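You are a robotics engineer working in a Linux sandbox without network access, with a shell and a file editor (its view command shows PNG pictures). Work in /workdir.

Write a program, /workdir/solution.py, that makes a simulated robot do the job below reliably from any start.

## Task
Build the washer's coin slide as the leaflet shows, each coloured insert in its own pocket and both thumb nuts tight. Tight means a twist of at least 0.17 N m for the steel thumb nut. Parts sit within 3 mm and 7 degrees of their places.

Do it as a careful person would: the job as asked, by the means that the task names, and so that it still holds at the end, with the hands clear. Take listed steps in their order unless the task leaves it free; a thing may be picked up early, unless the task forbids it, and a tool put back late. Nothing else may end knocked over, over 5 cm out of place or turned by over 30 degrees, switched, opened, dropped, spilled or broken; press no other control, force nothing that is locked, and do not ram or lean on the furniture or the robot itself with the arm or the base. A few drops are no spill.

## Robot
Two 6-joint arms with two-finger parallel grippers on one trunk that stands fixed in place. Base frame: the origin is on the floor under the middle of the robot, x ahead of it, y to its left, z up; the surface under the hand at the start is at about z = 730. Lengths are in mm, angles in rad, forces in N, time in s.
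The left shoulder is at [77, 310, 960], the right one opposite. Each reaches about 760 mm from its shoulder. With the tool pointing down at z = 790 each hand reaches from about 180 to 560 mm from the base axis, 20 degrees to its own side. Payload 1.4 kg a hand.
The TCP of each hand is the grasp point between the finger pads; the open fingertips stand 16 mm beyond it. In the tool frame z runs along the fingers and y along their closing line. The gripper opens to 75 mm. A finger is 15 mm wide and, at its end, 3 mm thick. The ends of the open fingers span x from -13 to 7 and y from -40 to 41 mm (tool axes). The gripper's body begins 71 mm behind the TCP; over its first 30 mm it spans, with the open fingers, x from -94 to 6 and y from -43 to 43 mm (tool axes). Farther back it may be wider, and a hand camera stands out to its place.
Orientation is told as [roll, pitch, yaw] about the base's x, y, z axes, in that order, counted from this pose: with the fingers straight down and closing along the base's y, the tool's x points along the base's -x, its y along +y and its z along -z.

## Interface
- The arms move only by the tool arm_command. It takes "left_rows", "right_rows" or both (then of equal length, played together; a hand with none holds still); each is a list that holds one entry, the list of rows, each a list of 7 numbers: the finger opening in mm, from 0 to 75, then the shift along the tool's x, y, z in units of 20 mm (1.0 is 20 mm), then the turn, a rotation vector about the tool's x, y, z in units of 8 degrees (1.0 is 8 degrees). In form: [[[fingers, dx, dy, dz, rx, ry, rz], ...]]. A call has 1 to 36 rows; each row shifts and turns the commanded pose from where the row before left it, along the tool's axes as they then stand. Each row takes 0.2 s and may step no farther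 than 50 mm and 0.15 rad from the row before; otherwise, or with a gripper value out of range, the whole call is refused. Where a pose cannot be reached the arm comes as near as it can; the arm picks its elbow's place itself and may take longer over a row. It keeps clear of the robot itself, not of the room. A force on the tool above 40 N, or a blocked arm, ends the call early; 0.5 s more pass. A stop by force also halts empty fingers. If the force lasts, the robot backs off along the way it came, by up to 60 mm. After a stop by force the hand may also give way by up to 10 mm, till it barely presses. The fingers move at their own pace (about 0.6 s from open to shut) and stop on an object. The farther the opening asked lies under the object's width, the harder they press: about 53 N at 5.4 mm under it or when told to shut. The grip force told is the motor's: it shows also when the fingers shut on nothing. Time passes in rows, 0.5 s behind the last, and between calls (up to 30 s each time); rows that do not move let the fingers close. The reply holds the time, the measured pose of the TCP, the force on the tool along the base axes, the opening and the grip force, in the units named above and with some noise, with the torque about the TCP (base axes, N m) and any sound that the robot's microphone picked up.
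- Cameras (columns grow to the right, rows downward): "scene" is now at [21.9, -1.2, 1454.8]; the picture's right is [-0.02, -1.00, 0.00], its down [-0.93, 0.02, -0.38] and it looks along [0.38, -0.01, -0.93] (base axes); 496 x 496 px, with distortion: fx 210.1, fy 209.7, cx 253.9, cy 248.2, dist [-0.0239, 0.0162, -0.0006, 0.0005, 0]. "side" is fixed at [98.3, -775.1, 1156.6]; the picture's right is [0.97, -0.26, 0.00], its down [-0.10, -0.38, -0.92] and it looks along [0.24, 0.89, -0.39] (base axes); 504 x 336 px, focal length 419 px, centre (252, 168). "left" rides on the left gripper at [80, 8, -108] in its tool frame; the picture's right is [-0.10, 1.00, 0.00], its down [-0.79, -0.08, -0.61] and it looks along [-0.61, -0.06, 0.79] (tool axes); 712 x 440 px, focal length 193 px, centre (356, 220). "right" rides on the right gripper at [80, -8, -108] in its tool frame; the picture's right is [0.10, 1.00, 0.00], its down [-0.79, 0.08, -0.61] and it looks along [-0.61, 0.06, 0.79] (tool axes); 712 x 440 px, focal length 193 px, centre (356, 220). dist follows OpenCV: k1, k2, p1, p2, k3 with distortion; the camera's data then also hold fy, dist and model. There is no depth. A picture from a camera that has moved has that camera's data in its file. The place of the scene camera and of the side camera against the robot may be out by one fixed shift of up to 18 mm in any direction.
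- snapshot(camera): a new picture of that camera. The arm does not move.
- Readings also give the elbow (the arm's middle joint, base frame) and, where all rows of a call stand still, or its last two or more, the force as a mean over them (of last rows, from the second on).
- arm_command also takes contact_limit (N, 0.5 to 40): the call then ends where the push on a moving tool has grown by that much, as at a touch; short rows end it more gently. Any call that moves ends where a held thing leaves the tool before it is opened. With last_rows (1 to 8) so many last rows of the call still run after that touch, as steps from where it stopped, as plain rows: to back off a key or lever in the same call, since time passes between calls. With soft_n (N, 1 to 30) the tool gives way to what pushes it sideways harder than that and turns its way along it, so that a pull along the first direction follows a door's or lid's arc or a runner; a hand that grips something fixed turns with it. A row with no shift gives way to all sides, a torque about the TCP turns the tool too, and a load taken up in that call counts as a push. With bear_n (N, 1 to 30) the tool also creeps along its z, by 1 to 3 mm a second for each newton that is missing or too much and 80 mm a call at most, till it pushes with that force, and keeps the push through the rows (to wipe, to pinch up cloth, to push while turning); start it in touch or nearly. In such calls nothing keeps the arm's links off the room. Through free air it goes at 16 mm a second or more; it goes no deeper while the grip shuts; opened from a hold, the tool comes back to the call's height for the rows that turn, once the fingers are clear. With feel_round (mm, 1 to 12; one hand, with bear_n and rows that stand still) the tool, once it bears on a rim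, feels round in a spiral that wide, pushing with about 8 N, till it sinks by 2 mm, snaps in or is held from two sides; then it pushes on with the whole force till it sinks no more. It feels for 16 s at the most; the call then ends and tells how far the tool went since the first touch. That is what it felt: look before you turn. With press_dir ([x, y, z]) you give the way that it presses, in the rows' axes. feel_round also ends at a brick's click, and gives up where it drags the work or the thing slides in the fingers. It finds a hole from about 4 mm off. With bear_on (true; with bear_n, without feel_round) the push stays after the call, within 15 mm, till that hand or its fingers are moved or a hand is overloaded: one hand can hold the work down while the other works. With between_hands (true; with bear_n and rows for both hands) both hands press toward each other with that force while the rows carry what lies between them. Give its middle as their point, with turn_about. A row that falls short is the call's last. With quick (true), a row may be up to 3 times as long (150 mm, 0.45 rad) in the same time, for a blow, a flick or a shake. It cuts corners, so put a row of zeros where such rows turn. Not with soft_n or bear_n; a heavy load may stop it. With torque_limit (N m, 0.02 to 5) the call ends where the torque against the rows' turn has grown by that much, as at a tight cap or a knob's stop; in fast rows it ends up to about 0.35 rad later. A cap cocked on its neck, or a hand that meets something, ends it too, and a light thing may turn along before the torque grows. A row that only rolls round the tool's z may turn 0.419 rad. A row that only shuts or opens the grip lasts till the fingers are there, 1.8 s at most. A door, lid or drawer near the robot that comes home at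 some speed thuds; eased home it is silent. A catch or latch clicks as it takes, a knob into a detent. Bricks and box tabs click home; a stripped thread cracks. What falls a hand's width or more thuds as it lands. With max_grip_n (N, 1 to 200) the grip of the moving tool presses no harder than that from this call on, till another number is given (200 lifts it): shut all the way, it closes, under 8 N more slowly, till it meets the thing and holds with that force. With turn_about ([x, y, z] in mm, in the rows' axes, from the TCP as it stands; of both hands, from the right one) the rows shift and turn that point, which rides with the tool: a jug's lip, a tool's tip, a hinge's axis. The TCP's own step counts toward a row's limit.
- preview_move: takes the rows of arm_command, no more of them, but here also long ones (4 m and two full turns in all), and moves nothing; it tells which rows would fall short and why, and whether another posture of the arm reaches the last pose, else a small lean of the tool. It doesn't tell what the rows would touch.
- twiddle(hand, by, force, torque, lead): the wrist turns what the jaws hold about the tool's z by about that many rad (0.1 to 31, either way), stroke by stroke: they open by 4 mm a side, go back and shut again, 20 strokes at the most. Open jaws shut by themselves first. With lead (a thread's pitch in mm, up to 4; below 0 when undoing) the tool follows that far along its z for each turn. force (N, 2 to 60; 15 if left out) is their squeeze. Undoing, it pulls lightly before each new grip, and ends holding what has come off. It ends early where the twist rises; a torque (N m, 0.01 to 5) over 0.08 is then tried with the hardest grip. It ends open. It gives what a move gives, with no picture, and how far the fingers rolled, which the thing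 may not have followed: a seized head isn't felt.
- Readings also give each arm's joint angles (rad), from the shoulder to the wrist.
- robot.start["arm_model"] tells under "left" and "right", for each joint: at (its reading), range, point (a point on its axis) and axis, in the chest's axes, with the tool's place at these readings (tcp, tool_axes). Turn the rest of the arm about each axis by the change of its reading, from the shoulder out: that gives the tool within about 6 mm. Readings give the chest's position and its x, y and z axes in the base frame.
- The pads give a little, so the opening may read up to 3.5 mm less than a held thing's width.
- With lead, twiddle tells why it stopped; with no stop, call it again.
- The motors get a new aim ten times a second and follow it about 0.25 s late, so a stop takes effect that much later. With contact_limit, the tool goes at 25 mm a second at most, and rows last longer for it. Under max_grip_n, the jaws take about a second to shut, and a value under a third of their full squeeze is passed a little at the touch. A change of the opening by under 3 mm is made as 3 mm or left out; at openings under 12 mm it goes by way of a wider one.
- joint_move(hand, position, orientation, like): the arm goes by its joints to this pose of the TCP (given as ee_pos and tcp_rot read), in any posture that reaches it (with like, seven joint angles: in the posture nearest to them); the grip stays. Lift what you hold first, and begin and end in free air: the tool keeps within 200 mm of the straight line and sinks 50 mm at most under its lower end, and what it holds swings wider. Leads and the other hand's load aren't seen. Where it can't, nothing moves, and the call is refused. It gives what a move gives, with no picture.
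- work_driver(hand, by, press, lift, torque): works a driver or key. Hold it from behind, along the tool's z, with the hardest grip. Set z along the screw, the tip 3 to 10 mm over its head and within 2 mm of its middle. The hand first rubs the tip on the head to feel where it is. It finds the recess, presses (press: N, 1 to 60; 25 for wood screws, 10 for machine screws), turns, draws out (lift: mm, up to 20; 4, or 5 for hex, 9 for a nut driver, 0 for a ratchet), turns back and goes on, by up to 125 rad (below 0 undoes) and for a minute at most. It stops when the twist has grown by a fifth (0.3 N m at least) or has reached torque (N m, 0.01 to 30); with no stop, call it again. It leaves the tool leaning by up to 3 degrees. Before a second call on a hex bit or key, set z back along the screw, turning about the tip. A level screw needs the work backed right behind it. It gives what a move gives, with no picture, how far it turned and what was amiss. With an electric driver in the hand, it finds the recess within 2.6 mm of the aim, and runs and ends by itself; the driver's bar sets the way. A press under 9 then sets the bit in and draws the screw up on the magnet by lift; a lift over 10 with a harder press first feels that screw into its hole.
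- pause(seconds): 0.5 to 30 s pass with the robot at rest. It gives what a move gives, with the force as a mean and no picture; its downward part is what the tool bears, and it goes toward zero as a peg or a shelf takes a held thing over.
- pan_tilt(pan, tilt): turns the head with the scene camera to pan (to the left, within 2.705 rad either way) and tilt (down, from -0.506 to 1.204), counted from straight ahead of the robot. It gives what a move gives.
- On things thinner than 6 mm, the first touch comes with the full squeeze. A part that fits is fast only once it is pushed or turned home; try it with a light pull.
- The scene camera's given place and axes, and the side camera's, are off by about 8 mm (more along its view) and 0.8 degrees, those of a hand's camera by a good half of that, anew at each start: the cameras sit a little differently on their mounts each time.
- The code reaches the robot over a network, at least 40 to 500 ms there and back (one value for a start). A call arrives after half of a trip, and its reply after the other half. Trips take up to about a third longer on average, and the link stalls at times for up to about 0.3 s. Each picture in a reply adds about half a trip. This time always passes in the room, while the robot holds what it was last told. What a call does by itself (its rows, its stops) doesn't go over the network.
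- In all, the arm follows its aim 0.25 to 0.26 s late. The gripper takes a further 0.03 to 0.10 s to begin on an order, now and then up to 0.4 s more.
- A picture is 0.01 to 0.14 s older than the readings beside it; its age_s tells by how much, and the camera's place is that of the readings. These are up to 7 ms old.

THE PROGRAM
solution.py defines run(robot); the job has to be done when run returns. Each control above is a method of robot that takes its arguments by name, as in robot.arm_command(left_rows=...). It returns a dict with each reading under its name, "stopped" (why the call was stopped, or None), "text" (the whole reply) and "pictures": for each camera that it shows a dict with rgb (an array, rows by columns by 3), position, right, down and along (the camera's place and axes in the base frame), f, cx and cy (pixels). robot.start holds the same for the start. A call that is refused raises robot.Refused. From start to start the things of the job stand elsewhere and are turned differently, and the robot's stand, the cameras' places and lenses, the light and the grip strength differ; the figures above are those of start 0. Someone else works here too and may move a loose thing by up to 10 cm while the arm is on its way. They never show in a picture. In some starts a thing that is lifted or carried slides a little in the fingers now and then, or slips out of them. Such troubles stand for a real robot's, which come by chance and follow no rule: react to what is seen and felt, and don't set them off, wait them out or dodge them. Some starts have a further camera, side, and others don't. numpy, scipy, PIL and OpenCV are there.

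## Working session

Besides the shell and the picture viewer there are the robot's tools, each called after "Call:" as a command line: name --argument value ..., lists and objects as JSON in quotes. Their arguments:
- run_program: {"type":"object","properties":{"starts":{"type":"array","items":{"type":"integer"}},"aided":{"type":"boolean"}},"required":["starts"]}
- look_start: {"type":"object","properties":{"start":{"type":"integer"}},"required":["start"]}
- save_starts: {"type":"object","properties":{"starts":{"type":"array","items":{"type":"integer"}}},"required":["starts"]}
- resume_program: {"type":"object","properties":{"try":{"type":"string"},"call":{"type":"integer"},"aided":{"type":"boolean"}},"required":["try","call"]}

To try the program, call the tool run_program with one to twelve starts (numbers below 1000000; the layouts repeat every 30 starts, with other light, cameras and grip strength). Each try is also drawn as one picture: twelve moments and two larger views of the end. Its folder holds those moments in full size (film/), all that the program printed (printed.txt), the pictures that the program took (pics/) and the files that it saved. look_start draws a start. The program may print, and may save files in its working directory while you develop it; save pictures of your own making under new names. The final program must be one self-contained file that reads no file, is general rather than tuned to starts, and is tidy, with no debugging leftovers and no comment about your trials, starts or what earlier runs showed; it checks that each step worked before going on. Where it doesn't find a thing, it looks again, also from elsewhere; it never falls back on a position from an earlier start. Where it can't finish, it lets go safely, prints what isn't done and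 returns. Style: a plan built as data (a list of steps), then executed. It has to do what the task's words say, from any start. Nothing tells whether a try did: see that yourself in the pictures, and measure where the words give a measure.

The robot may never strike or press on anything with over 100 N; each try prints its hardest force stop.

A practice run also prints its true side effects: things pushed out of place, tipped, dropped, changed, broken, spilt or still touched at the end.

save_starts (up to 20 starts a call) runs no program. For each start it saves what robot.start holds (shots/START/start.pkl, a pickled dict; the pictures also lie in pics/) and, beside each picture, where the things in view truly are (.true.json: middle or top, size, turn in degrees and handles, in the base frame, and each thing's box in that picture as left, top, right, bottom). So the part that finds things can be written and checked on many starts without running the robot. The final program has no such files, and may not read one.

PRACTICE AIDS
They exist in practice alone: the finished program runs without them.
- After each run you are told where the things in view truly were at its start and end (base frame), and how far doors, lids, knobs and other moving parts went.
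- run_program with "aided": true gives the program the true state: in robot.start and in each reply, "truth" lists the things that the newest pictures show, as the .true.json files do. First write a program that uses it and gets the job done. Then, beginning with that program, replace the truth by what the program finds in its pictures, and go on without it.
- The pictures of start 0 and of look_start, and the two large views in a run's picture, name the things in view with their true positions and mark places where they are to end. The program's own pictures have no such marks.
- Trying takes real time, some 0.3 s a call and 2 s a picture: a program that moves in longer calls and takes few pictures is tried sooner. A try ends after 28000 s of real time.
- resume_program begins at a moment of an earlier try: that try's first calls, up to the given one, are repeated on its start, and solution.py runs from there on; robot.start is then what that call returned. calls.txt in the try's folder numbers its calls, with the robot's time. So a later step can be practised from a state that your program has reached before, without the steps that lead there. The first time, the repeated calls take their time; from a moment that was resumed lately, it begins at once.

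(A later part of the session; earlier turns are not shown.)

```bash
cd /workdir && cat src/g_find.py
```

```text
# ---------------------------------------------------------------- finding parts

LEANS = raised(np.vstack([[0, 0]] + [circle(0, 0, angle, 16) for angle in (0.07, 0.15, 0.26, 0.42)]), 0)


def locate_leaflet(pictures):
    """Pose of the leaflet, whose paper is brighter than what lies around it, on all four sides."""
    corners, following = LEAFLET_OUTLINE, np.roll(LEAFLET_OUTLINE, -1, 0)
    border = np.linspace(corners, following, 14)[1:-1]
    inward = unit(np.roll(following, -1, 0) - following)

    def contrast(places, gap):
        pairs = np.array([border + gap * inward, border - gap * inward])
        points = twisted(pairs.reshape(-1, 3), places @ LEVEL, np.zeros(3)).reshape((-1,) + pairs.shape)
        total, count, off_board = 0, 30, ~inside(points[:, 1], BOARD, -8)
        for picture in pictures:
            pixels = picture.project(points)
            light, seen = np.log(pick(picture.rgb, pixels).min(-1) + 10.0), picture.shows(pixels).all(1)
            total += (np.clip(light[:, 0] - light[:, 1], -0.3, 0.3) * seen * off_board).sum(1)
            count += seen.sum(1)
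        return np.log(np.maximum(total / count, -0.05) + 0.1).sum(1)

    def refined(place):
        for gap in (8, 3):
            step, score = climb(lambda v: contrast(place + v, gap), np.array([1.2, 1.2, 0.006]) * gap, 6, 80)
            place = place + step
        return score, place

    grids = (np.array(list(product(range(116, 290, 12), range(-200, 201, 14), [yaw]))) for yaw in np.arange(-7, 8) * 0.06)
    best = np.array([grid[contrast(grid, 12).argmax()] for grid in grids])
    place = max(map(refined, best[np.argsort(-contrast(best, 12))[:5]]), key=lambda x: x[0])[1]
    return pose([*place[:2], 0], rz(place[2]))


def best_pictures(pictures, point, terrain, count):
    """The pictures that show a point best, from different sides."""
    lines = [sight_lines(p.pose[None], point[None], p, terrain, 110) for p in pictures]
    directions, sharpness = np.array([d[0, 0] for d, _ in lines]), np.array([s[0, 0] for _, s in lines]) ** 0.6
    chosen = []
    while len(chosen) < count and sharpness.max(initial=0) > 0:
        k = sharpness.argmax()
        chosen.append(pictures[k])
        sharpness = sharpness * np.minimum(np.linalg.norm(directions - directions[k], axis=1) / 0.6, 1)
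    return chosen


def clearances(kind, T, heights):
    points = apply(T, kind.points)
    return points[:, 2] - heights[cells(points)]


def offset_from(part, T):
    """The distance and the angle by which a part lies off a pose."""
    kind = part.kind
    turns = (inv(part.T) @ T @ kind.symmetries)[:, :3, :3]
    cosines = turns[:, 2, 2] if kind.is_round else (np.trace(turns, axis1=1, axis2=2) - 1) / 2
    return np.linalg.norm(part.middle() - apply(T, kind.middle)), math.acos(np.clip(cosines.max(), -1, 1))


def is_at(part, T):
    distance, angle = offset_from(part, T)
    return distance < 2.8 and angle < 6.5 * DEG


def apart(part, T):
    distance, angle = offset_from(part, T)
    return distance + 0.8 * part.kind.radius * angle


def levelled(kind, T):
    """The nearest pose in which the part could lie on a level surface."""
    up = T[2, :3]
    if kind.is_round:
        out = unit([up[0] + 1e-9, up[1], 0])
        options = [UP, -UP] + [rest[2, 2] * UP + math.hypot(*rest[2, :2]) * out for rest, _ in kind.rests]
    else:
        options = np.vstack([np.eye(3), -np.eye(3)])
    nearest = T[:3, :3] @ max(options, key=lambda v: v @ up)
    axis = np.cross(nearest, UP)
    return nudged(T, np.r_[0, 0, 0, unit(axis) * math.asin(np.linalg.norm(axis))], apply(T, kind.middle))


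def off_edges(picture, bodies):
    """A mask of the picture that leaves out the bodies' edges."""
    mask = np.ones_like(picture.free)
    for shape, T in bodies:
        rows = shape.seen_from(apply(inv(T), picture.pose[:3, 3]))
        ends = apply(T, rows[:, None, :3] + rows[:, None, 3:6] * rows[:, None, 6:7] * [[-0.6], [0.6]])
        ends = ends[((ends - picture.pose[:3, 3]) @ picture.pose[:3, 2]).min(1) > 20]
        cv2.polylines(mask, list(np.round(picture.project(ends)).astype(np.int32)), False, 0, 3)
    return mask


class Closeup:
    """What several pictures show around one place; poses of a kind of part are tried against them.

    seats: the poses in which such a part sits when it is built in."""

    def __init__(self, kind, pictures, point, reach, others, terrain, seats, colour_weight=0.5):
        self.kind, self.point, self.reach, self.heights = kind, point, reach, terrain.supports
        self.cuts = [picture.around(point, 0.8 * kind.radius + reach) for picture in pictures]
        self.others, self.colour_weight = others, colour_weight
        self.seats = [T for T in seats if np.linalg.norm((apply(T, kind.middle) - point)[:2]) < reach]
        self.grains = {}

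    def outlines(self, T):
        outlines = (Outline(cut, self.kind.shape, T, self.others) for cut in self.cuts)
        return [outline for outline in outlines if len(outline.rows) > 3]

    def scorer(self, T, blur, outlines):
        """A function that tells how well the edges fit under twists of the pose T; blur is in mm."""
        terms, pivot, total = [], apply(T, self.kind.middle), 1e-6
        for outline in outlines:
            cut = outline.picture
            if (cut, blur) not in self.grains:
                self.grains[cut, blur] = np.clip(cut.grain(max(blur * cut.scale, 0.8)), -1, 1)
            points, expected = outline.template(T)
            step = len(points) // 90 + 1
            terms.append((cut, points[::step], step * expected[::step].astype(np.float32).ravel()))
            total += np.linalg.norm(expected, axis=1).sum() / max(outline.share, 0.5) ** 0.5

        def score(twists):
            return sum((pick(self.grains[cut, blur], cut.project(twisted(points, twists, pivot)))
                       .reshape(len(twists), -1) @ expected for cut, points, expected in terms),
                       np.zeros(len(twists))) / total

        return score

    def tint(self, T, outlines):
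        middle = apply(T, self.kind.middle)
        return np.median([np.median(o.picture.tints(o.picture.project(0.6 * apply(T, o.rows[:, :3]) + 0.4 * middle)), 0)
                          for o in outlines], 0)

    def sweep(self, rest, headings):
        """The best places and headings for a part that lies in one way, level or leaning on what is under it."""
        kind, step = self.kind, max(2.4, self.kind.radius / 12)
        side = np.arange(-self.reach, self.reach + 0.1, step)
        shifts = np.array([[x, y, 0] for x, y in product(side, side) if math.hypot(x, y) < 1.15 * self.reach])
        found = []
        for heading in np.linspace(0, headings, int(headings * kind.radius / (2.6 * step)) + 1, endpoint=False):
            T = pose(self.point, rz(heading) @ rest) @ pose(-kind.middle)
            points = apply(T, kind.points)
            low = points[points[:, 2] < points[:, 2].min() + 3]
            low = low[::len(low) // 60 + 1]
            ground = self.heights[cells(low + shifts[:, None])] - low[:, 2]
            rises = (ground[:, None] - np.cross(LEANS[:, None], low - self.point)[..., 2]).max(2)
            level, sunk = (np.c_[shifts[:, :2], rise, 0 * shifts] for rise in (rises[:, 0], ground.mean(1)))
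            leaning = np.c_[shifts[:, :2], rises.min(1), LEANS[rises.argmin(1)]]
            twists = np.vstack([level] + [x[x[:, 2] < level[:, 2] - 2] for x in (sunk, leaning)])
            T[2, 3] += twists[:, 2].mean()
            twists[:, 2] -= twists[:, 2].mean()
            scores = self.scorer(T, 0.8 * step, self.outlines(T))(twists)
            found.append((scores.max(), nudged(T, twists[scores.argmax()], apply(T, kind.middle))))
        return sorted(found, key=lambda x: -x[0])

    def home_in(self, T, spread):
        """Improves a pose that may be off by about spread mm."""
        while spread > 1.2:
            scale = np.r_[spread, spread, 0.7 * spread, [1.2 * spread / self.kind.radius] * 3]
            score = self.scorer(T, round(0.7 * spread, 1), self.outlines(T))
            step = climb(lambda v: score(v) - 0.003 * ((v / scale) ** 2).sum(1), scale, 7, 100)[0]
            T, spread = nudged(T, step, apply(T, self.kind.middle)), spread / 2.2
        return T

    def align(self, T, doubt, widest=1.7, start=None):
        """Fits the edges; T is the expected pose and doubt its covariance."""
        pivot, prior, found = apply(T, self.kind.middle), np.linalg.inv(doubt), T if start is None else start
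        for k, spread in enumerate(spreads(widest)):
            if k % 3 == 0:
                outlines = self.outlines(found)
            if not outlines:
                return Part(self.kind, T, doubt)
            H, b, _ = edge_equations([(outline, found) for outline in outlines], pivot, spread)
            found = nudged(found, np.linalg.solve(H + prior, b - prior @ twist_between(found, T, pivot)), pivot)
        part = Part(self.kind, found, np.linalg.inv(H + prior))
        part.edge_fit, part.tint = self.scorer(found, 0.5, outlines)(np.zeros((1, 6)))[0], self.tint(found, outlines)
        part.fit = part.edge_fit * self.kind.likeness(part.tint) ** self.colour_weight
        return part

    def track(self, T, doubt, wide):
        """Fits a part that should be at T, unless it fits clearly better somewhere within a wider doubt."""
        near, root, pivot, start = self.align(T, doubt), np.linalg.cholesky(wide), apply(T, self.kind.middle), T
        for share in (1.0, 0.4):
            score = self.scorer(start, share * max(2.0, self.kind.radius / 25), self.outlines(start))
            step = climb(lambda v: score(v @ root.T) - 0.005 * (v * v).sum(1), np.full(6, share), 8, 120)[0]
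            start = nudged(start, root @ step, pivot)
        far = max((self.align(T, wide, start=x) for x in (T, start)), key=lambda p: p.fit - 0.015 * apart(p, T))
        note("  track", near.fit, far.fit, twist_between(far.T, T, pivot))
        return far if far.fit > 1.2 * near.fit + 0.04 + 0.015 * min(apart(far, T), 8) else near

    def own_edge_fit(self, T):
        """How well those edges fit that would not show without the part: an empty pocket has much the same rim."""
        outlines = self.outlines(T)
        for outline in outlines:
            pixels = outline.picture.project(apply(T, outline.rows[:, :3]))
            outline.rows = outline.rows[pick(off_edges(outline.picture, self.others), pixels, cv2.INTER_NEAREST) > 0]
        outlines = [outline for outline in outlines if len(outline.rows)]
        count = sum(len(outline.rows) for outline in outlines)
        return max(self.scorer(T, 0.5, outlines)(np.zeros((1, 6)))[0], 0) * count / (count + 8)

    def buried(self, T):
        points = apply(T, 0.7 * self.kind.points + 0.3 * self.kind.middle)
        return np.any([shape.holds(apply(inv(place), points), 0) for shape, place in self.others], 0).mean() > 0.65

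    def rest(self, T):
        """Fits the pose of a part that lies on something, level if the pictures agree."""
        kind = self.kind
        free = self.align(T, np.diag(np.r_[[2.0] * 3, [2.5 / kind.radius] * 3] ** 2))
        if any(offset_from(free, seat)[0] < 3 for seat in self.seats):
            free.fit *= min(1, 1.4 * self.own_edge_fit(free.T) / max(free.edge_fit, 0.01))
            return free
        if self.buried(free.T):
            return Part(kind, T, free.doubt)
        level = levelled(kind, free.T)
        gaps = clearances(kind, level, self.heights)
        level[2, 3] -= gaps[gaps > -4.5].min(initial=20)
        if apart(free, level) < 5:
            flat = self.align(level, np.diag(np.r_[2, 2, 0.1, np.array([0.1, 0.1, 2.5]) / kind.radius] ** 2))
            if flat.fit > 0.9 * free.fit:
                return flat
        gaps = clearances(kind, free.T, self.heights)
        free.fit *= 0.95 * np.mean(gaps > -2.5) ** 2 / (1 + (max(gaps.min() - 2, 0) / 3) ** 2)
        return free

    def shading_fits(self, options):
        """How well the shading of a part's faces agrees with each of a few poses, against the best of them."""
        misfits = []
        for cut in (outline.picture for outline in self.outlines(options[0].T) if outline.share > 0.4):
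            single, band = copy.copy(self), np.zeros_like(cut.free)
            single.cuts = [cut]
            poses = [single.align(option.T, doubts(np.eye(3), [1] * 3, [0.005] * 3), 3.3).T for option in options]
            for T, outline in ((T, outline) for T in poses for outline in single.outlines(T)):
                for pixel in cut.project(apply(T, outline.rows[:, :3])).round().astype(int).tolist():
                    cv2.circle(band, pixel, int(1 + 1.5 * cut.scale), 1, -1)
            misfits.append([shading_misfit(cut, self.kind.shape, T, band * cut.free > 0) for T in poses])
        misfits = np.mean(misfits or [[0]], 0)
        return np.exp(2.5 * (misfits.min() - misfits))

    def either_way(self, part):
        """The turn of a part that fits best, with its lead over the next; on the board, most parts stand upright."""
        options = [part] + [self.rest(part.T @ turn) for turn in self.kind.lookalikes]
        merits = np.array([p.fit * (1.6 if p.T[2, 2] > 0.85 and p.middle()[2] > 6 else 1) for p in options])
        if self.kind in INSERTS and part.fit > 0.15:
            merits *= self.shading_fits(options)
        best = options[merits.argmax()]
        best.lead = merits.max() / np.delete(merits, merits.argmax()).max(initial=0.01)
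        return best

    def search(self):
        """The likeliest pose of a part here."""
        found = sorted((x for rest in self.kind.rests for x in self.sweep(*rest)[:2]), key=lambda x: -x[0])
        spread = max(2.4, self.kind.radius / 12)
        parts = [self.rest(self.home_in(T, spread)) for score, T in found[:3] if score >= 0.85 * found[0][0]]
        parts += [self.rest(seat) for seat in self.seats]
        return max(parts, key=lambda part: part.fit, default=Part(self.kind, HOME))


def loose_edges(picture, bodies, printed):
    """How densely the picture shows edges that neither the known bodies nor the printed sheets account for."""
    unexplained = off_edges(picture, bodies)
    for outline in printed:
        fill(unexplained, picture, apply(inv(picture.pose), outline), 3)
    strength = np.linalg.norm(picture.grain(0.4), axis=2)
    picture.thin_edges = None
    return cv2.GaussianBlur(unexplained * np.clip(4 * strength - 1.8, 0, 1), (0, 0), 4)


class Clues:
    """Colours and loose edges that the pictures show just over the surfaces of a region."""

    STEP = 4.0

    def __init__(self, pictures, bounds, bodies, printed, terrain):
        axes = [np.arange(*bounds[k:k + 2], self.STEP) for k in (0, 2)]
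        self.pictures, self.size = pictures, (len(axes[0]), len(axes[1]))
        self.points = raised(np.array(list(product(*axes))), 0)
        self.points[:, 2] = terrain.heights[cells(self.points)] + 7
        self.tints = np.array([p.tints(p.project(self.points)) for p in pictures])
        self.edges = np.sqrt([pick(loose_edges(p, bodies, printed), p.project(self.points)) for p in pictures])

    def places(self, kind, terrain):
        """Where a part of a kind may lie, the likeliest place first."""
        weights = np.array([sight_lines(p.pose[None], self.points, p, terrain)[1][0] for p in self.pictures]) ** 0.6
        vacant = self.points[:, 2] > terrain.heights[cells(self.points)]
        weights *= vacant * (self.points[:, 2] < 80) / (weights.sum(0) + 0.1)
        colour, edges = (cv2.GaussianBlur((weights * x).sum(0).reshape(self.size), (0, 0), kind.radius / 3.5 / self.STEP)
                         for x in (kind.likeness(self.tints), self.edges))
        promise = colour ** (1 + (kind.radius > 50)) * edges ** 2
        peaks = np.flatnonzero((promise >= cv2.dilate(promise, np.ones((5, 5), np.uint8))) & (promise > 0))
        return self.points[peaks[np.argsort(-promise.ravel()[peaks])]]
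```

```bash
cd /workdir && cat src/h_bench.py src/i_plan.py
```

```text
# ---------------------------------------------------------------- what is known of the bench

SCATTER = (-260.0, 170.0, -410.0, 380.0)
NEAR_TABLE = (-260.0, 200.0, -560.0, 540.0)
SEARCH_ORDER = [COVER, CARRIER, PLATE, BLUE, GREEN, SPRING, YELLOW, RATCHET, BLACK, ROLLER, NUT]
SURPRISE = np.diag(np.r_[[6.0] * 3, [0.012] * 3] ** 2)
LABEL_OUTLINES = [raised(rectangle(*label[:4]), label[4]) for label in LABELS]
FIXTURE_HEIGHTS = height_map([(FIXTURE, HOME)])
BARE = Terrain(FIXTURE_HEIGHTS)
UNEXPLORED = [(Shape(50.0).box(*SCATTER, 0, 45, edges=()), HOME)]
UNEXPLORED += [(LEAFLET, pose([135, y, TABLE_Z])) for y in (-80, 80)]


def spots(bounds, step, height):
    """A grid of points at a height over the fixture."""
    points = np.array(list(product(np.arange(*bounds[:2], step), np.arange(*bounds[2:], step), [height])), float)
    points[:, 2] += FIXTURE_HEIGHTS[cells(points)]
    return points


LOG = []


def overlap(a, b):
    return any(p.kind.shape.holds(apply(inv(p.T) @ q.T, 0.7 * q.kind.points + 0.3 * q.kind.middle), -1).any()
               for p, q in ((a, b), (b, a)))


class Bench:
    """The arms, the parts and the pictures of them, all in the work frame."""

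    def __init__(self, robot, plan):
        self.robot, self.plan = robot, plan
        self.arms = [Arm(robot, hand) for hand in SIDE]
        self.parts, self.phantoms, self.pictures, self.obstacles = [], [], [], UNEXPLORED
        self.active, self.base, self.printed = None, HOME, []

    def bodies(self, *left_out):
        return [(FIXTURE, HOME)] + [part.body() for part in self.parts if part.resting and part not in left_out]

    def loose(self):
        return [part for part in self.parts if not part.built_in]

    def terrain(self, *left_out):
        deck = (DECK, self.base @ pose([4, 0, 2]))
        return Terrain(height_map(self.bodies(*left_out)[1:] + self.obstacles + [deck], FIXTURE_HEIGHTS))

    def park(self, arm):
        """Takes an arm out to its own side."""
        place = pose([230, 480 * SIDE[arm.hand], 960], tool_turn(0.8 * SIDE[arm.hand]))
        arm.travel(arm.model.base @ place, self.terrain(), 40)
        self.active = None

    def arm_for(self, point):
        return self.arms[int(apply(inv(self.base), point)[1] < 0)]

    def use(self, arm):
        """Only one arm is over the board at a time."""
        if self.active not in (None, arm):
            self.park(self.active)
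        self.active = arm

    def find_board(self, data):
        board, agreement = locate_board(Picture(data))
        self.base = inv(board)
        for arm in self.arms:
            arm.model = Calibration(arm.hand, board)
        return agreement

    def localise(self, arm, picture, caution=2.0):
        """Fits a picture's camera to the fixture, and lets the arm's calibration learn from it."""
        expected, doubt = arm.model.expect(picture.stance)
        gripper = [(gripper_shape(picture.opening), inv(arm.model.mount))]
        picture.mask(gripper + ([(arm.held.kind.shape, arm.held.in_view)] if arm.held else []), 4)
        best = 0.3, expected, None
        for handicap, wide in ((0, caution * doubt), (0.08, caution * doubt + SURPRISE)):
            picture.pose = expected
            rough_camera_pose(picture, wide)
            H, b, fit = align_camera(picture, [(FIXTURE, HOME)], self.bodies()[1:], expected, wide)
            best = max(best, (fit - handicap, picture.pose, (H, b)), key=lambda x: x[0])
            if fit > 0.85 * arm.usual_fit:
                break
        (picture.fit, picture.pose, equations), picture.thin_edges = best, None
        picture.mask(gripper, 2)
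        if equations:
            arm.model.learn(picture, *equations)

    def tour(self, arm, views):
        self.use(arm)
        terrain, pictures, arm.opening = self.terrain(), [], FULL_OPENING
        for view in views:
            arm.travel(view, terrain, 30)
            pictures.append(arm.snapshot())
        return pictures

    def calibrate(self, arm):
        """Shows the fixture to an arm's camera from several postures."""
        features = np.vstack([spots(PLINTH, 35, 3), spots(BOARD, 110, 3)])
        pictures = []
        for lowest in (165, 190, 150):
            pictures += self.tour(arm, choose_views(arm, self.terrain(), features, None, 5, lowest))
            twist, H, _ = locate_fingers(pictures, CAMERA_MOUNT[arm.hand], FULL_OPENING)
            for _ in range(3):
                arm.model = Calibration(arm.hand, arm.model.board, (twist, H))
                for k in RANDOM.permutation(len(pictures)):
                    self.localise(arm, pictures[k], 3.0)
                fits = np.sort([picture.fit for picture in pictures])
                if fits[len(fits) // 4] > 0.45:
                    arm.usual_fit = np.median(fits)
                    return pictures
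        raise Unfinished("the %s hand's camera did not recognise the housing" % arm.hand)

    def undone(self, steps):
        return [step for step in steps if not any(part.built_in is step for part in self.parts)]

    def seats(self, kind):
        return [T for step in self.undone(self.plan) if step.kind is kind for T in step.seats(self.parts)]

    def missing(self):
        missing = sorted((step.kind for step in self.plan), key=SEARCH_ORDER.index)
        for part in self.parts:
            missing.remove(part.kind)
        return missing

    def admit(self, found, least):
        """Takes the best of the found parts for those that are missing."""
        for part in sorted(found, key=lambda p: -p.fit):
            doubted = sum(kind is part.kind and np.linalg.norm(point - part.middle()) < 10 for kind, point in self.phantoms)
            clash = any(overlap(part, other) for other in self.loose())
            if part.kind in self.missing() and part.fit > least + 0.1 * doubted and not clash:
                self.parts.append(part)

    def discover(self, bounds, pictures, hints):
        """Searches a region of the pictures for the parts that are missing, more thoroughly the second time."""
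        found = []
        for printed, reach, spare in ((self.printed + LABEL_OUTLINES, 16, 7), (self.printed, 23, 16)):
            wanted, clues = self.missing(), None
            for kind in dict.fromkeys(wanted):
                terrain = self.terrain()
                clues = clues or Clues(pictures, bounds, self.bodies(), printed, terrain)
                places = [point for other, point in hints if other is kind] + list(clues.places(kind, terrain))
                for k, point in enumerate(places[:wanted.count(kind) + spare]):
                    closeup = Closeup(kind, best_pictures(pictures, point, terrain, 6), point,
                                      reach * max(1, kind.radius / 40), self.bodies(), terrain, self.seats(kind))
                    part = closeup.search()
                    if part.fit > 0.1:
                        found.append(closeup.either_way(part))
                    LOG.append((kind, point, k, part))
                    self.admit([p for p in found if p.kind is kind], max(0.42 - 0.025 * k, 0.3))
                    if kind not in self.missing():
                        break
                if kind.weight:
                    clues = None
            self.admit(found, 0.25)
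        self.admit(found, 0.15)

    def survey(self, arm, points, known, count, lowest):
        """New pictures of the points, from places that add to the known pictures."""
        pictures = self.tour(arm, choose_views(arm, self.terrain(), points, known, count, lowest))
        for picture in pictures:
            self.localise(arm, picture)
        return pictures

    def balance_colours(self, arm, pictures):
        """Colours are judged against the board's wood, as the same camera shows it."""
        points = spots(BOARD, 12, 0)
        points = points[~inside(points, PLINTH, -10)]
        arm.wood += np.median(np.vstack([p.tints(p.project(points)[p.shows(p.project(points))]) for p in pictures]), 0)

    def explore(self):
        """Finds the board, calibrates the arms and looks for the parts."""
        self.find_board(self.robot.start["pictures"]["scene"])
        for arm in self.arms:
            self.park(arm)
        self.find_board(self.robot.snapshot(camera="scene")["pictures"]["scene"])
        for arm in self.arms:
            pictures, points = self.calibrate(arm), spots(SCATTER, 30, 12)
            points = points[points[:, 1] * SIDE[arm.hand] > -60]
            pictures += self.survey(arm, points, self.pictures + pictures, 7, 105)
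            for picture in pictures:
                self.localise(arm, picture)
            self.balance_colours(arm, pictures)
            self.pictures += pictures
        self.base = pose(sum(arm.model.errors[:3] for arm in self.arms) * [1 / 3, 1 / 2, 0]) @ self.base
        leaflet = locate_leaflet(self.pictures)
        self.obstacles = [(LEAFLET, leaflet)]
        self.printed += [apply(leaflet, LEAFLET.solids[0][1]), apply(self.base, DECK.solids[0][1]),
                         raised(rectangle(-600, TABLE[0], -900, 900), TABLE_Z)]
        self.discover(SCATTER, self.pictures, [(PLATE, np.r_[HOLDER, 21])])
        for part in self.parts:
            standing = part.T[2, 2] > 0.99 and part.middle()[2] > 6
            part.certain = part.fit > 0.33 and (standing or not part.kind.lookalikes)

    def audit(self, pictures):
        """Forgets the loose parts that new pictures show to be gone."""
        for part in self.loose():
            near = [p for p in pictures if np.linalg.norm(p.pose[:3, 3] - part.middle()) < 240]
            closeup = Closeup(part.kind, best_pictures(near, part.middle(), BARE, 4), part.middle(), 8,
                              self.bodies(part), BARE, [])
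            if sum(outline.share for outline in closeup.outlines(part.T)) > 0.8:
                if closeup.align(part.T, doubts(np.eye(3), [1] * 3, [1 / part.kind.radius] * 3)).fit < 0.35 * part.fit:
                    note("gone", part.kind.name, part.middle())
                    self.parts.remove(part)

    def search_region(self, bounds):
        """Looks at a region afresh, for the parts that are missing."""
        points, pictures = spots(bounds, 25, 12), []
        sides, lowest = apply(inv(self.base), points)[:, 1], 88 + 0.4 * max(kind.radius for kind in self.missing())
        for arm in sorted(self.arms, key=lambda arm: arm is not self.active):
            own = points[sides * SIDE[arm.hand] > -60]
            if (sides * SIDE[arm.hand] > 0).mean() > 0.25:
                pictures += self.survey(arm, own, pictures, 3 + len(own) // 60, lowest)
        self.audit(pictures)
        seats = [(kind, apply(T, kind.middle)) for kind in set(self.missing()) for T in self.seats(kind)]
        self.discover(bounds, pictures, [(kind, point) for kind, point in seats if inside(point, bounds)])
        note("searched", np.array(bounds), [k.name for k in self.missing()])


# ---------------------------------------------------------------- planning how to hold a part

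PAD = np.array([[x, 0, z] for x, z in product(np.arange(-20, 6, 1.5), np.arange(15.3, -5, -1.5))
                if x > np.interp(-z, -FINGER[:, 0], FINGER[:, 1])])
TIP = 16.0
NARROW_GAP, WIDE_GAP = 3.2, 6.5
REGRASP_COST = 3.0
NUT_OPENING, NUT_SEAT, NUT_PITCH = 37.0, PILLAR_TOP + 6, 1.0


def spun_level(kind, T):
    """A round part's pose, spun about its own axis till its y axis is level."""
    return T @ pose(turn=rz(math.atan2(T[2, 1], T[2, 0]))) if kind.is_round and abs(T[2, 2]) < 0.995 else T


def posture_costs(arm, tools, opening, terrain):
    """How awkward each of the tool poses is for an arm and its camera; infinite where it can't get there."""
    (q, room), (q_above, room_above) = arm.model.reach(tools), arm.model.reach(pose(35 * UP) @ tools)
    room = np.min([room, room_above + 0.03, 1.4 - q[:, 0], 2.97 - q[:, 2]], 0)
    costs, good = np.full(len(tools), np.inf), room > 0.06
    camera = gripper_points(0, arm.hand)[len(gripper_points(0)):]
    good[good] = terrain.depth(tools[good], camera) < 0
    good[good] = ~meets_body(arm.hand, forward(arm.hand, q[good]), opening, BODY_MARGIN + 1)
    costs[good] = (np.maximum(0.4 - room[good], 0) / 0.22) ** 2 + (terrain.depth(tools[good], camera, 1) > -4)
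    for poses, margin in product(forward(arm.hand, np.array([q[good], q_above[good]])), (5, 10)):
        costs[good] += meets_body(arm.hand, poses, opening + 4, BODY_MARGIN + margin)
    for failed in arm.failures:
        offsets = inv(failed) @ tools
        costs += 2.0 * (np.linalg.norm(offsets[:, :3, 3], axis=1) < 30) * (np.trace(offsets, axis1=1, axis2=2) > 3.75)
    return costs


def square_grasps(kind):
    """Tool pose in the part's frame, width and cost of each way to hold a part with the pads flat on it."""
    found = {}
    for rank, (axis, block, aims) in enumerate(kind.grips):
        low, high = np.reshape(block, (3, 2)).T
        width, y = high[axis] - low[axis], np.eye(3)[axis]
        body = gripper_points(width + 1)[:, :3]
        for sign, angle, depth, k in product((1, -1), np.arange(48) * 7.5 * DEG, (0, 2, 4, 6.5), range(len(aims))):
            turn = np.column_stack([sign * np.cross(y, np.roll(y, 1)), sign * y, np.roll(y, 1)]) @ ry(angle)
            G = pose(aims[k] + (depth - TIP) * turn[:, 2], turn)
            touch = apply(G, PAD)[np.all((apply(G, PAD) > low) & (apply(G, PAD) < high), 1)]
            key = min(np.round(kind.symmetries @ G + 1e-4, 1).reshape(-1, 16).tolist())
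            if len(touch) > 11 and not kind.shape.holds(apply(G, body), 1).any():
                lever = np.cross(touch.mean(0) - [kind.balance, 0, 0], y)[2]
                cost = 22 / len(touch) + 0.5 * rank + (0.1 * kind.weight * abs(lever) if kind.weight else 0.15 * k)
                found.setdefault(tuple(key), (G, width, cost + 0.5 * (depth < 3 and kind.is_round)))
    return list(found.values())


def facing(kind, direction):
    """Normal, width and points to aim at, of the pair of faces that lies most nearly across a direction."""
    normals = np.diag(np.sign(direction))
    if kind.is_round:
        normals[1] = unit(direction * [1, 1, 0])
    axis, block, aims = max(kind.grips, key=lambda grip: normals[grip[0]] @ direction)
    return normals[axis], block[2 * axis + 1] - block[2 * axis], aims


def askew_grasps(part):
    """Like square grasps, but the pads meet the part at a slant: good enough to get it out of a corner."""
    found = []
    for turn in Rotation.random(40000, random_state=0).as_matrix():
        if turn[2, 2] < -0.5 and abs(turn[2, 1]) < 0.55:
            turn = part.T[:3, :3].T @ turn
            normal, _, aims = facing(part.kind, turn[:, 1])
            if normal @ turn[:, 1] > 0.86:
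                G = pose(aims[0] + (3 - TIP) * turn[:, 2], turn)
                near = apply(inv(G), part.kind.points)
                width = 2 * math.ceil(np.abs(near[(np.abs(near[:, 0] + 6) < 16) & (near[:, 2] < TIP + 2), 1]).max())
                found.append((G, width, 30 * (1 - normal @ turn[:, 1])))
    return found


class Grasps:
    """A table of ways to hold a part, each with its variants under the part's symmetries."""

    def __init__(self, grasps, symmetries, square=True):
        poses, self.widths, self.costs = (np.array(x) for x in zip(*grasps))
        self.variants, self.square = symmetries[:, None] @ poses, square


@lru_cache(maxsize=None)
def grasps_of(kind):
    return Grasps(square_grasps(kind), kind.symmetries)


class Station:
    """A pose T at which a part is taken or let go of, and the cost of going on from there.

    For each arm and grasp it has the cost, the variant to use and the gap to open beside the part."""

    def __init__(self, grasps, T, arms, terrain, onward=0.0, final=False):
        self.grasps, self.T, self.arms, self.onward, self.final = grasps, T, arms, onward, final
        variants, widths = grasps.variants.reshape(-1, 4, 4), np.tile(grasps.widths, len(grasps.variants))
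        slant, down = variants[:, :3, 1] @ T[2, :3], variants[:, :3, 2] @ -T[2, :3]
        costs, gaps = np.full((len(arms), len(variants)), np.inf, np.float32), np.full(len(variants), NARROW_GAP)
        for width in np.unique(grasps.widths):
            k = np.flatnonzero((widths == width) & (down > 0.2) & (np.abs(slant) < 0.55))
            k = k[terrain.depth(T @ variants[k], gripper_points(width)[::9]) < 0]
            postures = np.array([posture_costs(arm, T @ variants[k], width + 2 * NARROW_GAP, terrain) for arm in arms])
            k, postures = k[postures.min(0) < 9], postures[:, postures.min(0) < 9]
            tools = T @ variants[k]
            tight = np.maximum(*(terrain.depth(tools, gripper_points(width + 2 * gap)) for gap in (0.5, NARROW_GAP)))
            cramped = [terrain.depth(tools, gripper_points(width + 2 * gap), 1) > 0 for gap in (NARROW_GAP, WIDE_GAP)]
            gaps[k] = np.where(cramped[1], NARROW_GAP, WIDE_GAP)
            postures += 1.2 * (1 - down[k]) + 6 * slant[k] ** 2 + 0.35 * (np.sum(cramped, 0) + np.maximum(tight + 2, 0))
            costs[:, k] = np.where(tight < 0, postures, np.inf)
        costs, gaps = costs.reshape(len(arms), len(grasps.variants), -1), gaps.reshape(len(grasps.variants), -1)
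        self.costs, self.variants = costs.min(1), costs.argmin(1)
        self.gaps = np.take_along_axis(gaps, self.variants, 0)

    def tool(self, a, g):
        return self.T @ self.grasps.variants[self.variants[a, g], g]


class Move:
    """One pick and place: which arm, how it holds the part, and where it lets go of it."""

    def __init__(self, part, start, ends):
        totals = start.costs + start.grasps.costs + np.array([end.costs + end.onward for end in ends])
        e, a, g = np.unravel_index(totals.argmin(), totals.shape)
        self.part, self.arm, self.cost, self.final = part, start.arms[a], totals.min(), ends[e].final
        self.grasp, self.width, self.square = inv(part.T) @ start.tool(a, g), start.grasps.widths[g], start.grasps.square
        self.target, self.gaps = ends[e].tool(a, g) @ inv(self.grasp), (start.gaps[a, g], ends[e].gaps[a, g])


def free_places(kind, terrain, count):
    """Poses in which a part can be set down on the bare board, well clear of other things."""
    ground = raised(np.array(list(product(np.arange(-205, 90, 17), np.arange(-330, 290, 17)))), 0)
    places = []
    for rest, headings in kind.rests[:3]:
        for heading in np.arange(16 if headings else 1) * math.pi / 8:
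            T = pose(turn=rz(heading) @ rest) @ pose(-kind.middle)
            T[2, 3] -= apply(T, kind.points)[:, 2].min()
            under = cells(apply(T, kind.points[::3]) + ground[:, None])
            free = (terrain.levels[2][under].max(1) < 0.1) & (terrain.supports[under].min(1) > -0.1)
            places += [spun_level(kind, pose(point) @ T) for point in ground[free]]
    return [places[k] for k in RANDOM.permutation(len(places))[:count]]


def plan_move(part, goals, arms, terrain, final=True):
    """The first move of the cheapest way to bring a part to one of the (pose, cost) goals.

    Where no one grasp serves at both ends, the way leads over places on the board."""
    kind, grasps = part.kind, grasps_of(part.kind)
    start = Station(grasps, spun_level(kind, part.T), arms, terrain)
    ends = [Station(grasps, T, arms, terrain, cost, final) for T, cost in goals]
    move = Move(part, start, ends)
    if move.cost <= start.costs.min() + min(end.costs.min() + end.onward for end in ends) + REGRASP_COST:
        return move
    places = free_places(kind, terrain, 300) + [part.T @ turn for turn in kind.lookalikes if kind.weight]
    stops = [Station(grasps, T, arms, terrain, np.inf) for T in places]
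    for _ in range(3):
        onward = np.min([end.costs + end.onward for end in ends + stops], 0)
        for stop in stops:
            stop.onward = (stop.costs + grasps.costs + onward).min() + REGRASP_COST
    return Move(part, start, ends + stops)


def plan_escape(part, arms, terrain):
    """A move that only lifts a part out of a corner."""
    start = Station(Grasps(askew_grasps(part), HOME[None], False), part.T, arms, terrain)
    return Move(part, start, [start])


def plan_rest(arm, terrain):
    """The move that sets down what an arm holds."""
    part = arm.held
    grasps = Grasps([(inv(arm.carried()), round(arm.width), 0)], part.kind.symmetries, False)
    start = Station(grasps, part.T, [arm], terrain)
    start.costs[:] = start.variants[:] = 0
    places = [(part.origin, 0 if part.kind.weight else 5)] + [(T, 0) for T in free_places(part.kind, terrain, 150)]
    return Move(part, start, [Station(grasps, pose(lift * UP) @ T, [arm], terrain, cost + lift / 2)
                              for T, cost in places for lift in (0, 6)])


def plan_strokes(nut, arms, terrain):
    """The arm to turn a nut with, the tool's pose against the nut as each stroke begins, and the stroke's angle.

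    The first of the arms is preferred."""
    step, options = 5 * DEG, []
    for (rank, arm), tilt in product(enumerate(arms), np.arange(-0.3, 1.0, 0.15)):
        grasps = np.array([pose(11 * UP, tool_turn(-k * step, tilt)) @ pose([2, 0, -11]) for k in range(72)])
        tools = pose([*nut.T[:2, 3], NUT_SEAT]) @ grasps
        worst = posture_costs(arm, tools, NUT_OPENING, terrain)
        worst += 0.5 * (terrain.depth(tools, gripper_points(NUT_OPENING), 1) > 0)
        worst[terrain.depth(tools, gripper_points(NUT_OPENING)) > 0] = np.inf
        for count in range(1, 41):
            worst = np.maximum(worst, np.roll(worst, -1))
            cost = 40 / count + worst.min() + 0.3 * rank + 0.3 * abs(tilt - 0.2)
            options.append((cost, arm, grasps[worst.argmin()], count * step))
    cost, *best = min(options, key=lambda option: option[0])
    if not np.isfinite(cost):
        raise Unfinished("neither hand has room to turn the thumb nut")
    return best
```

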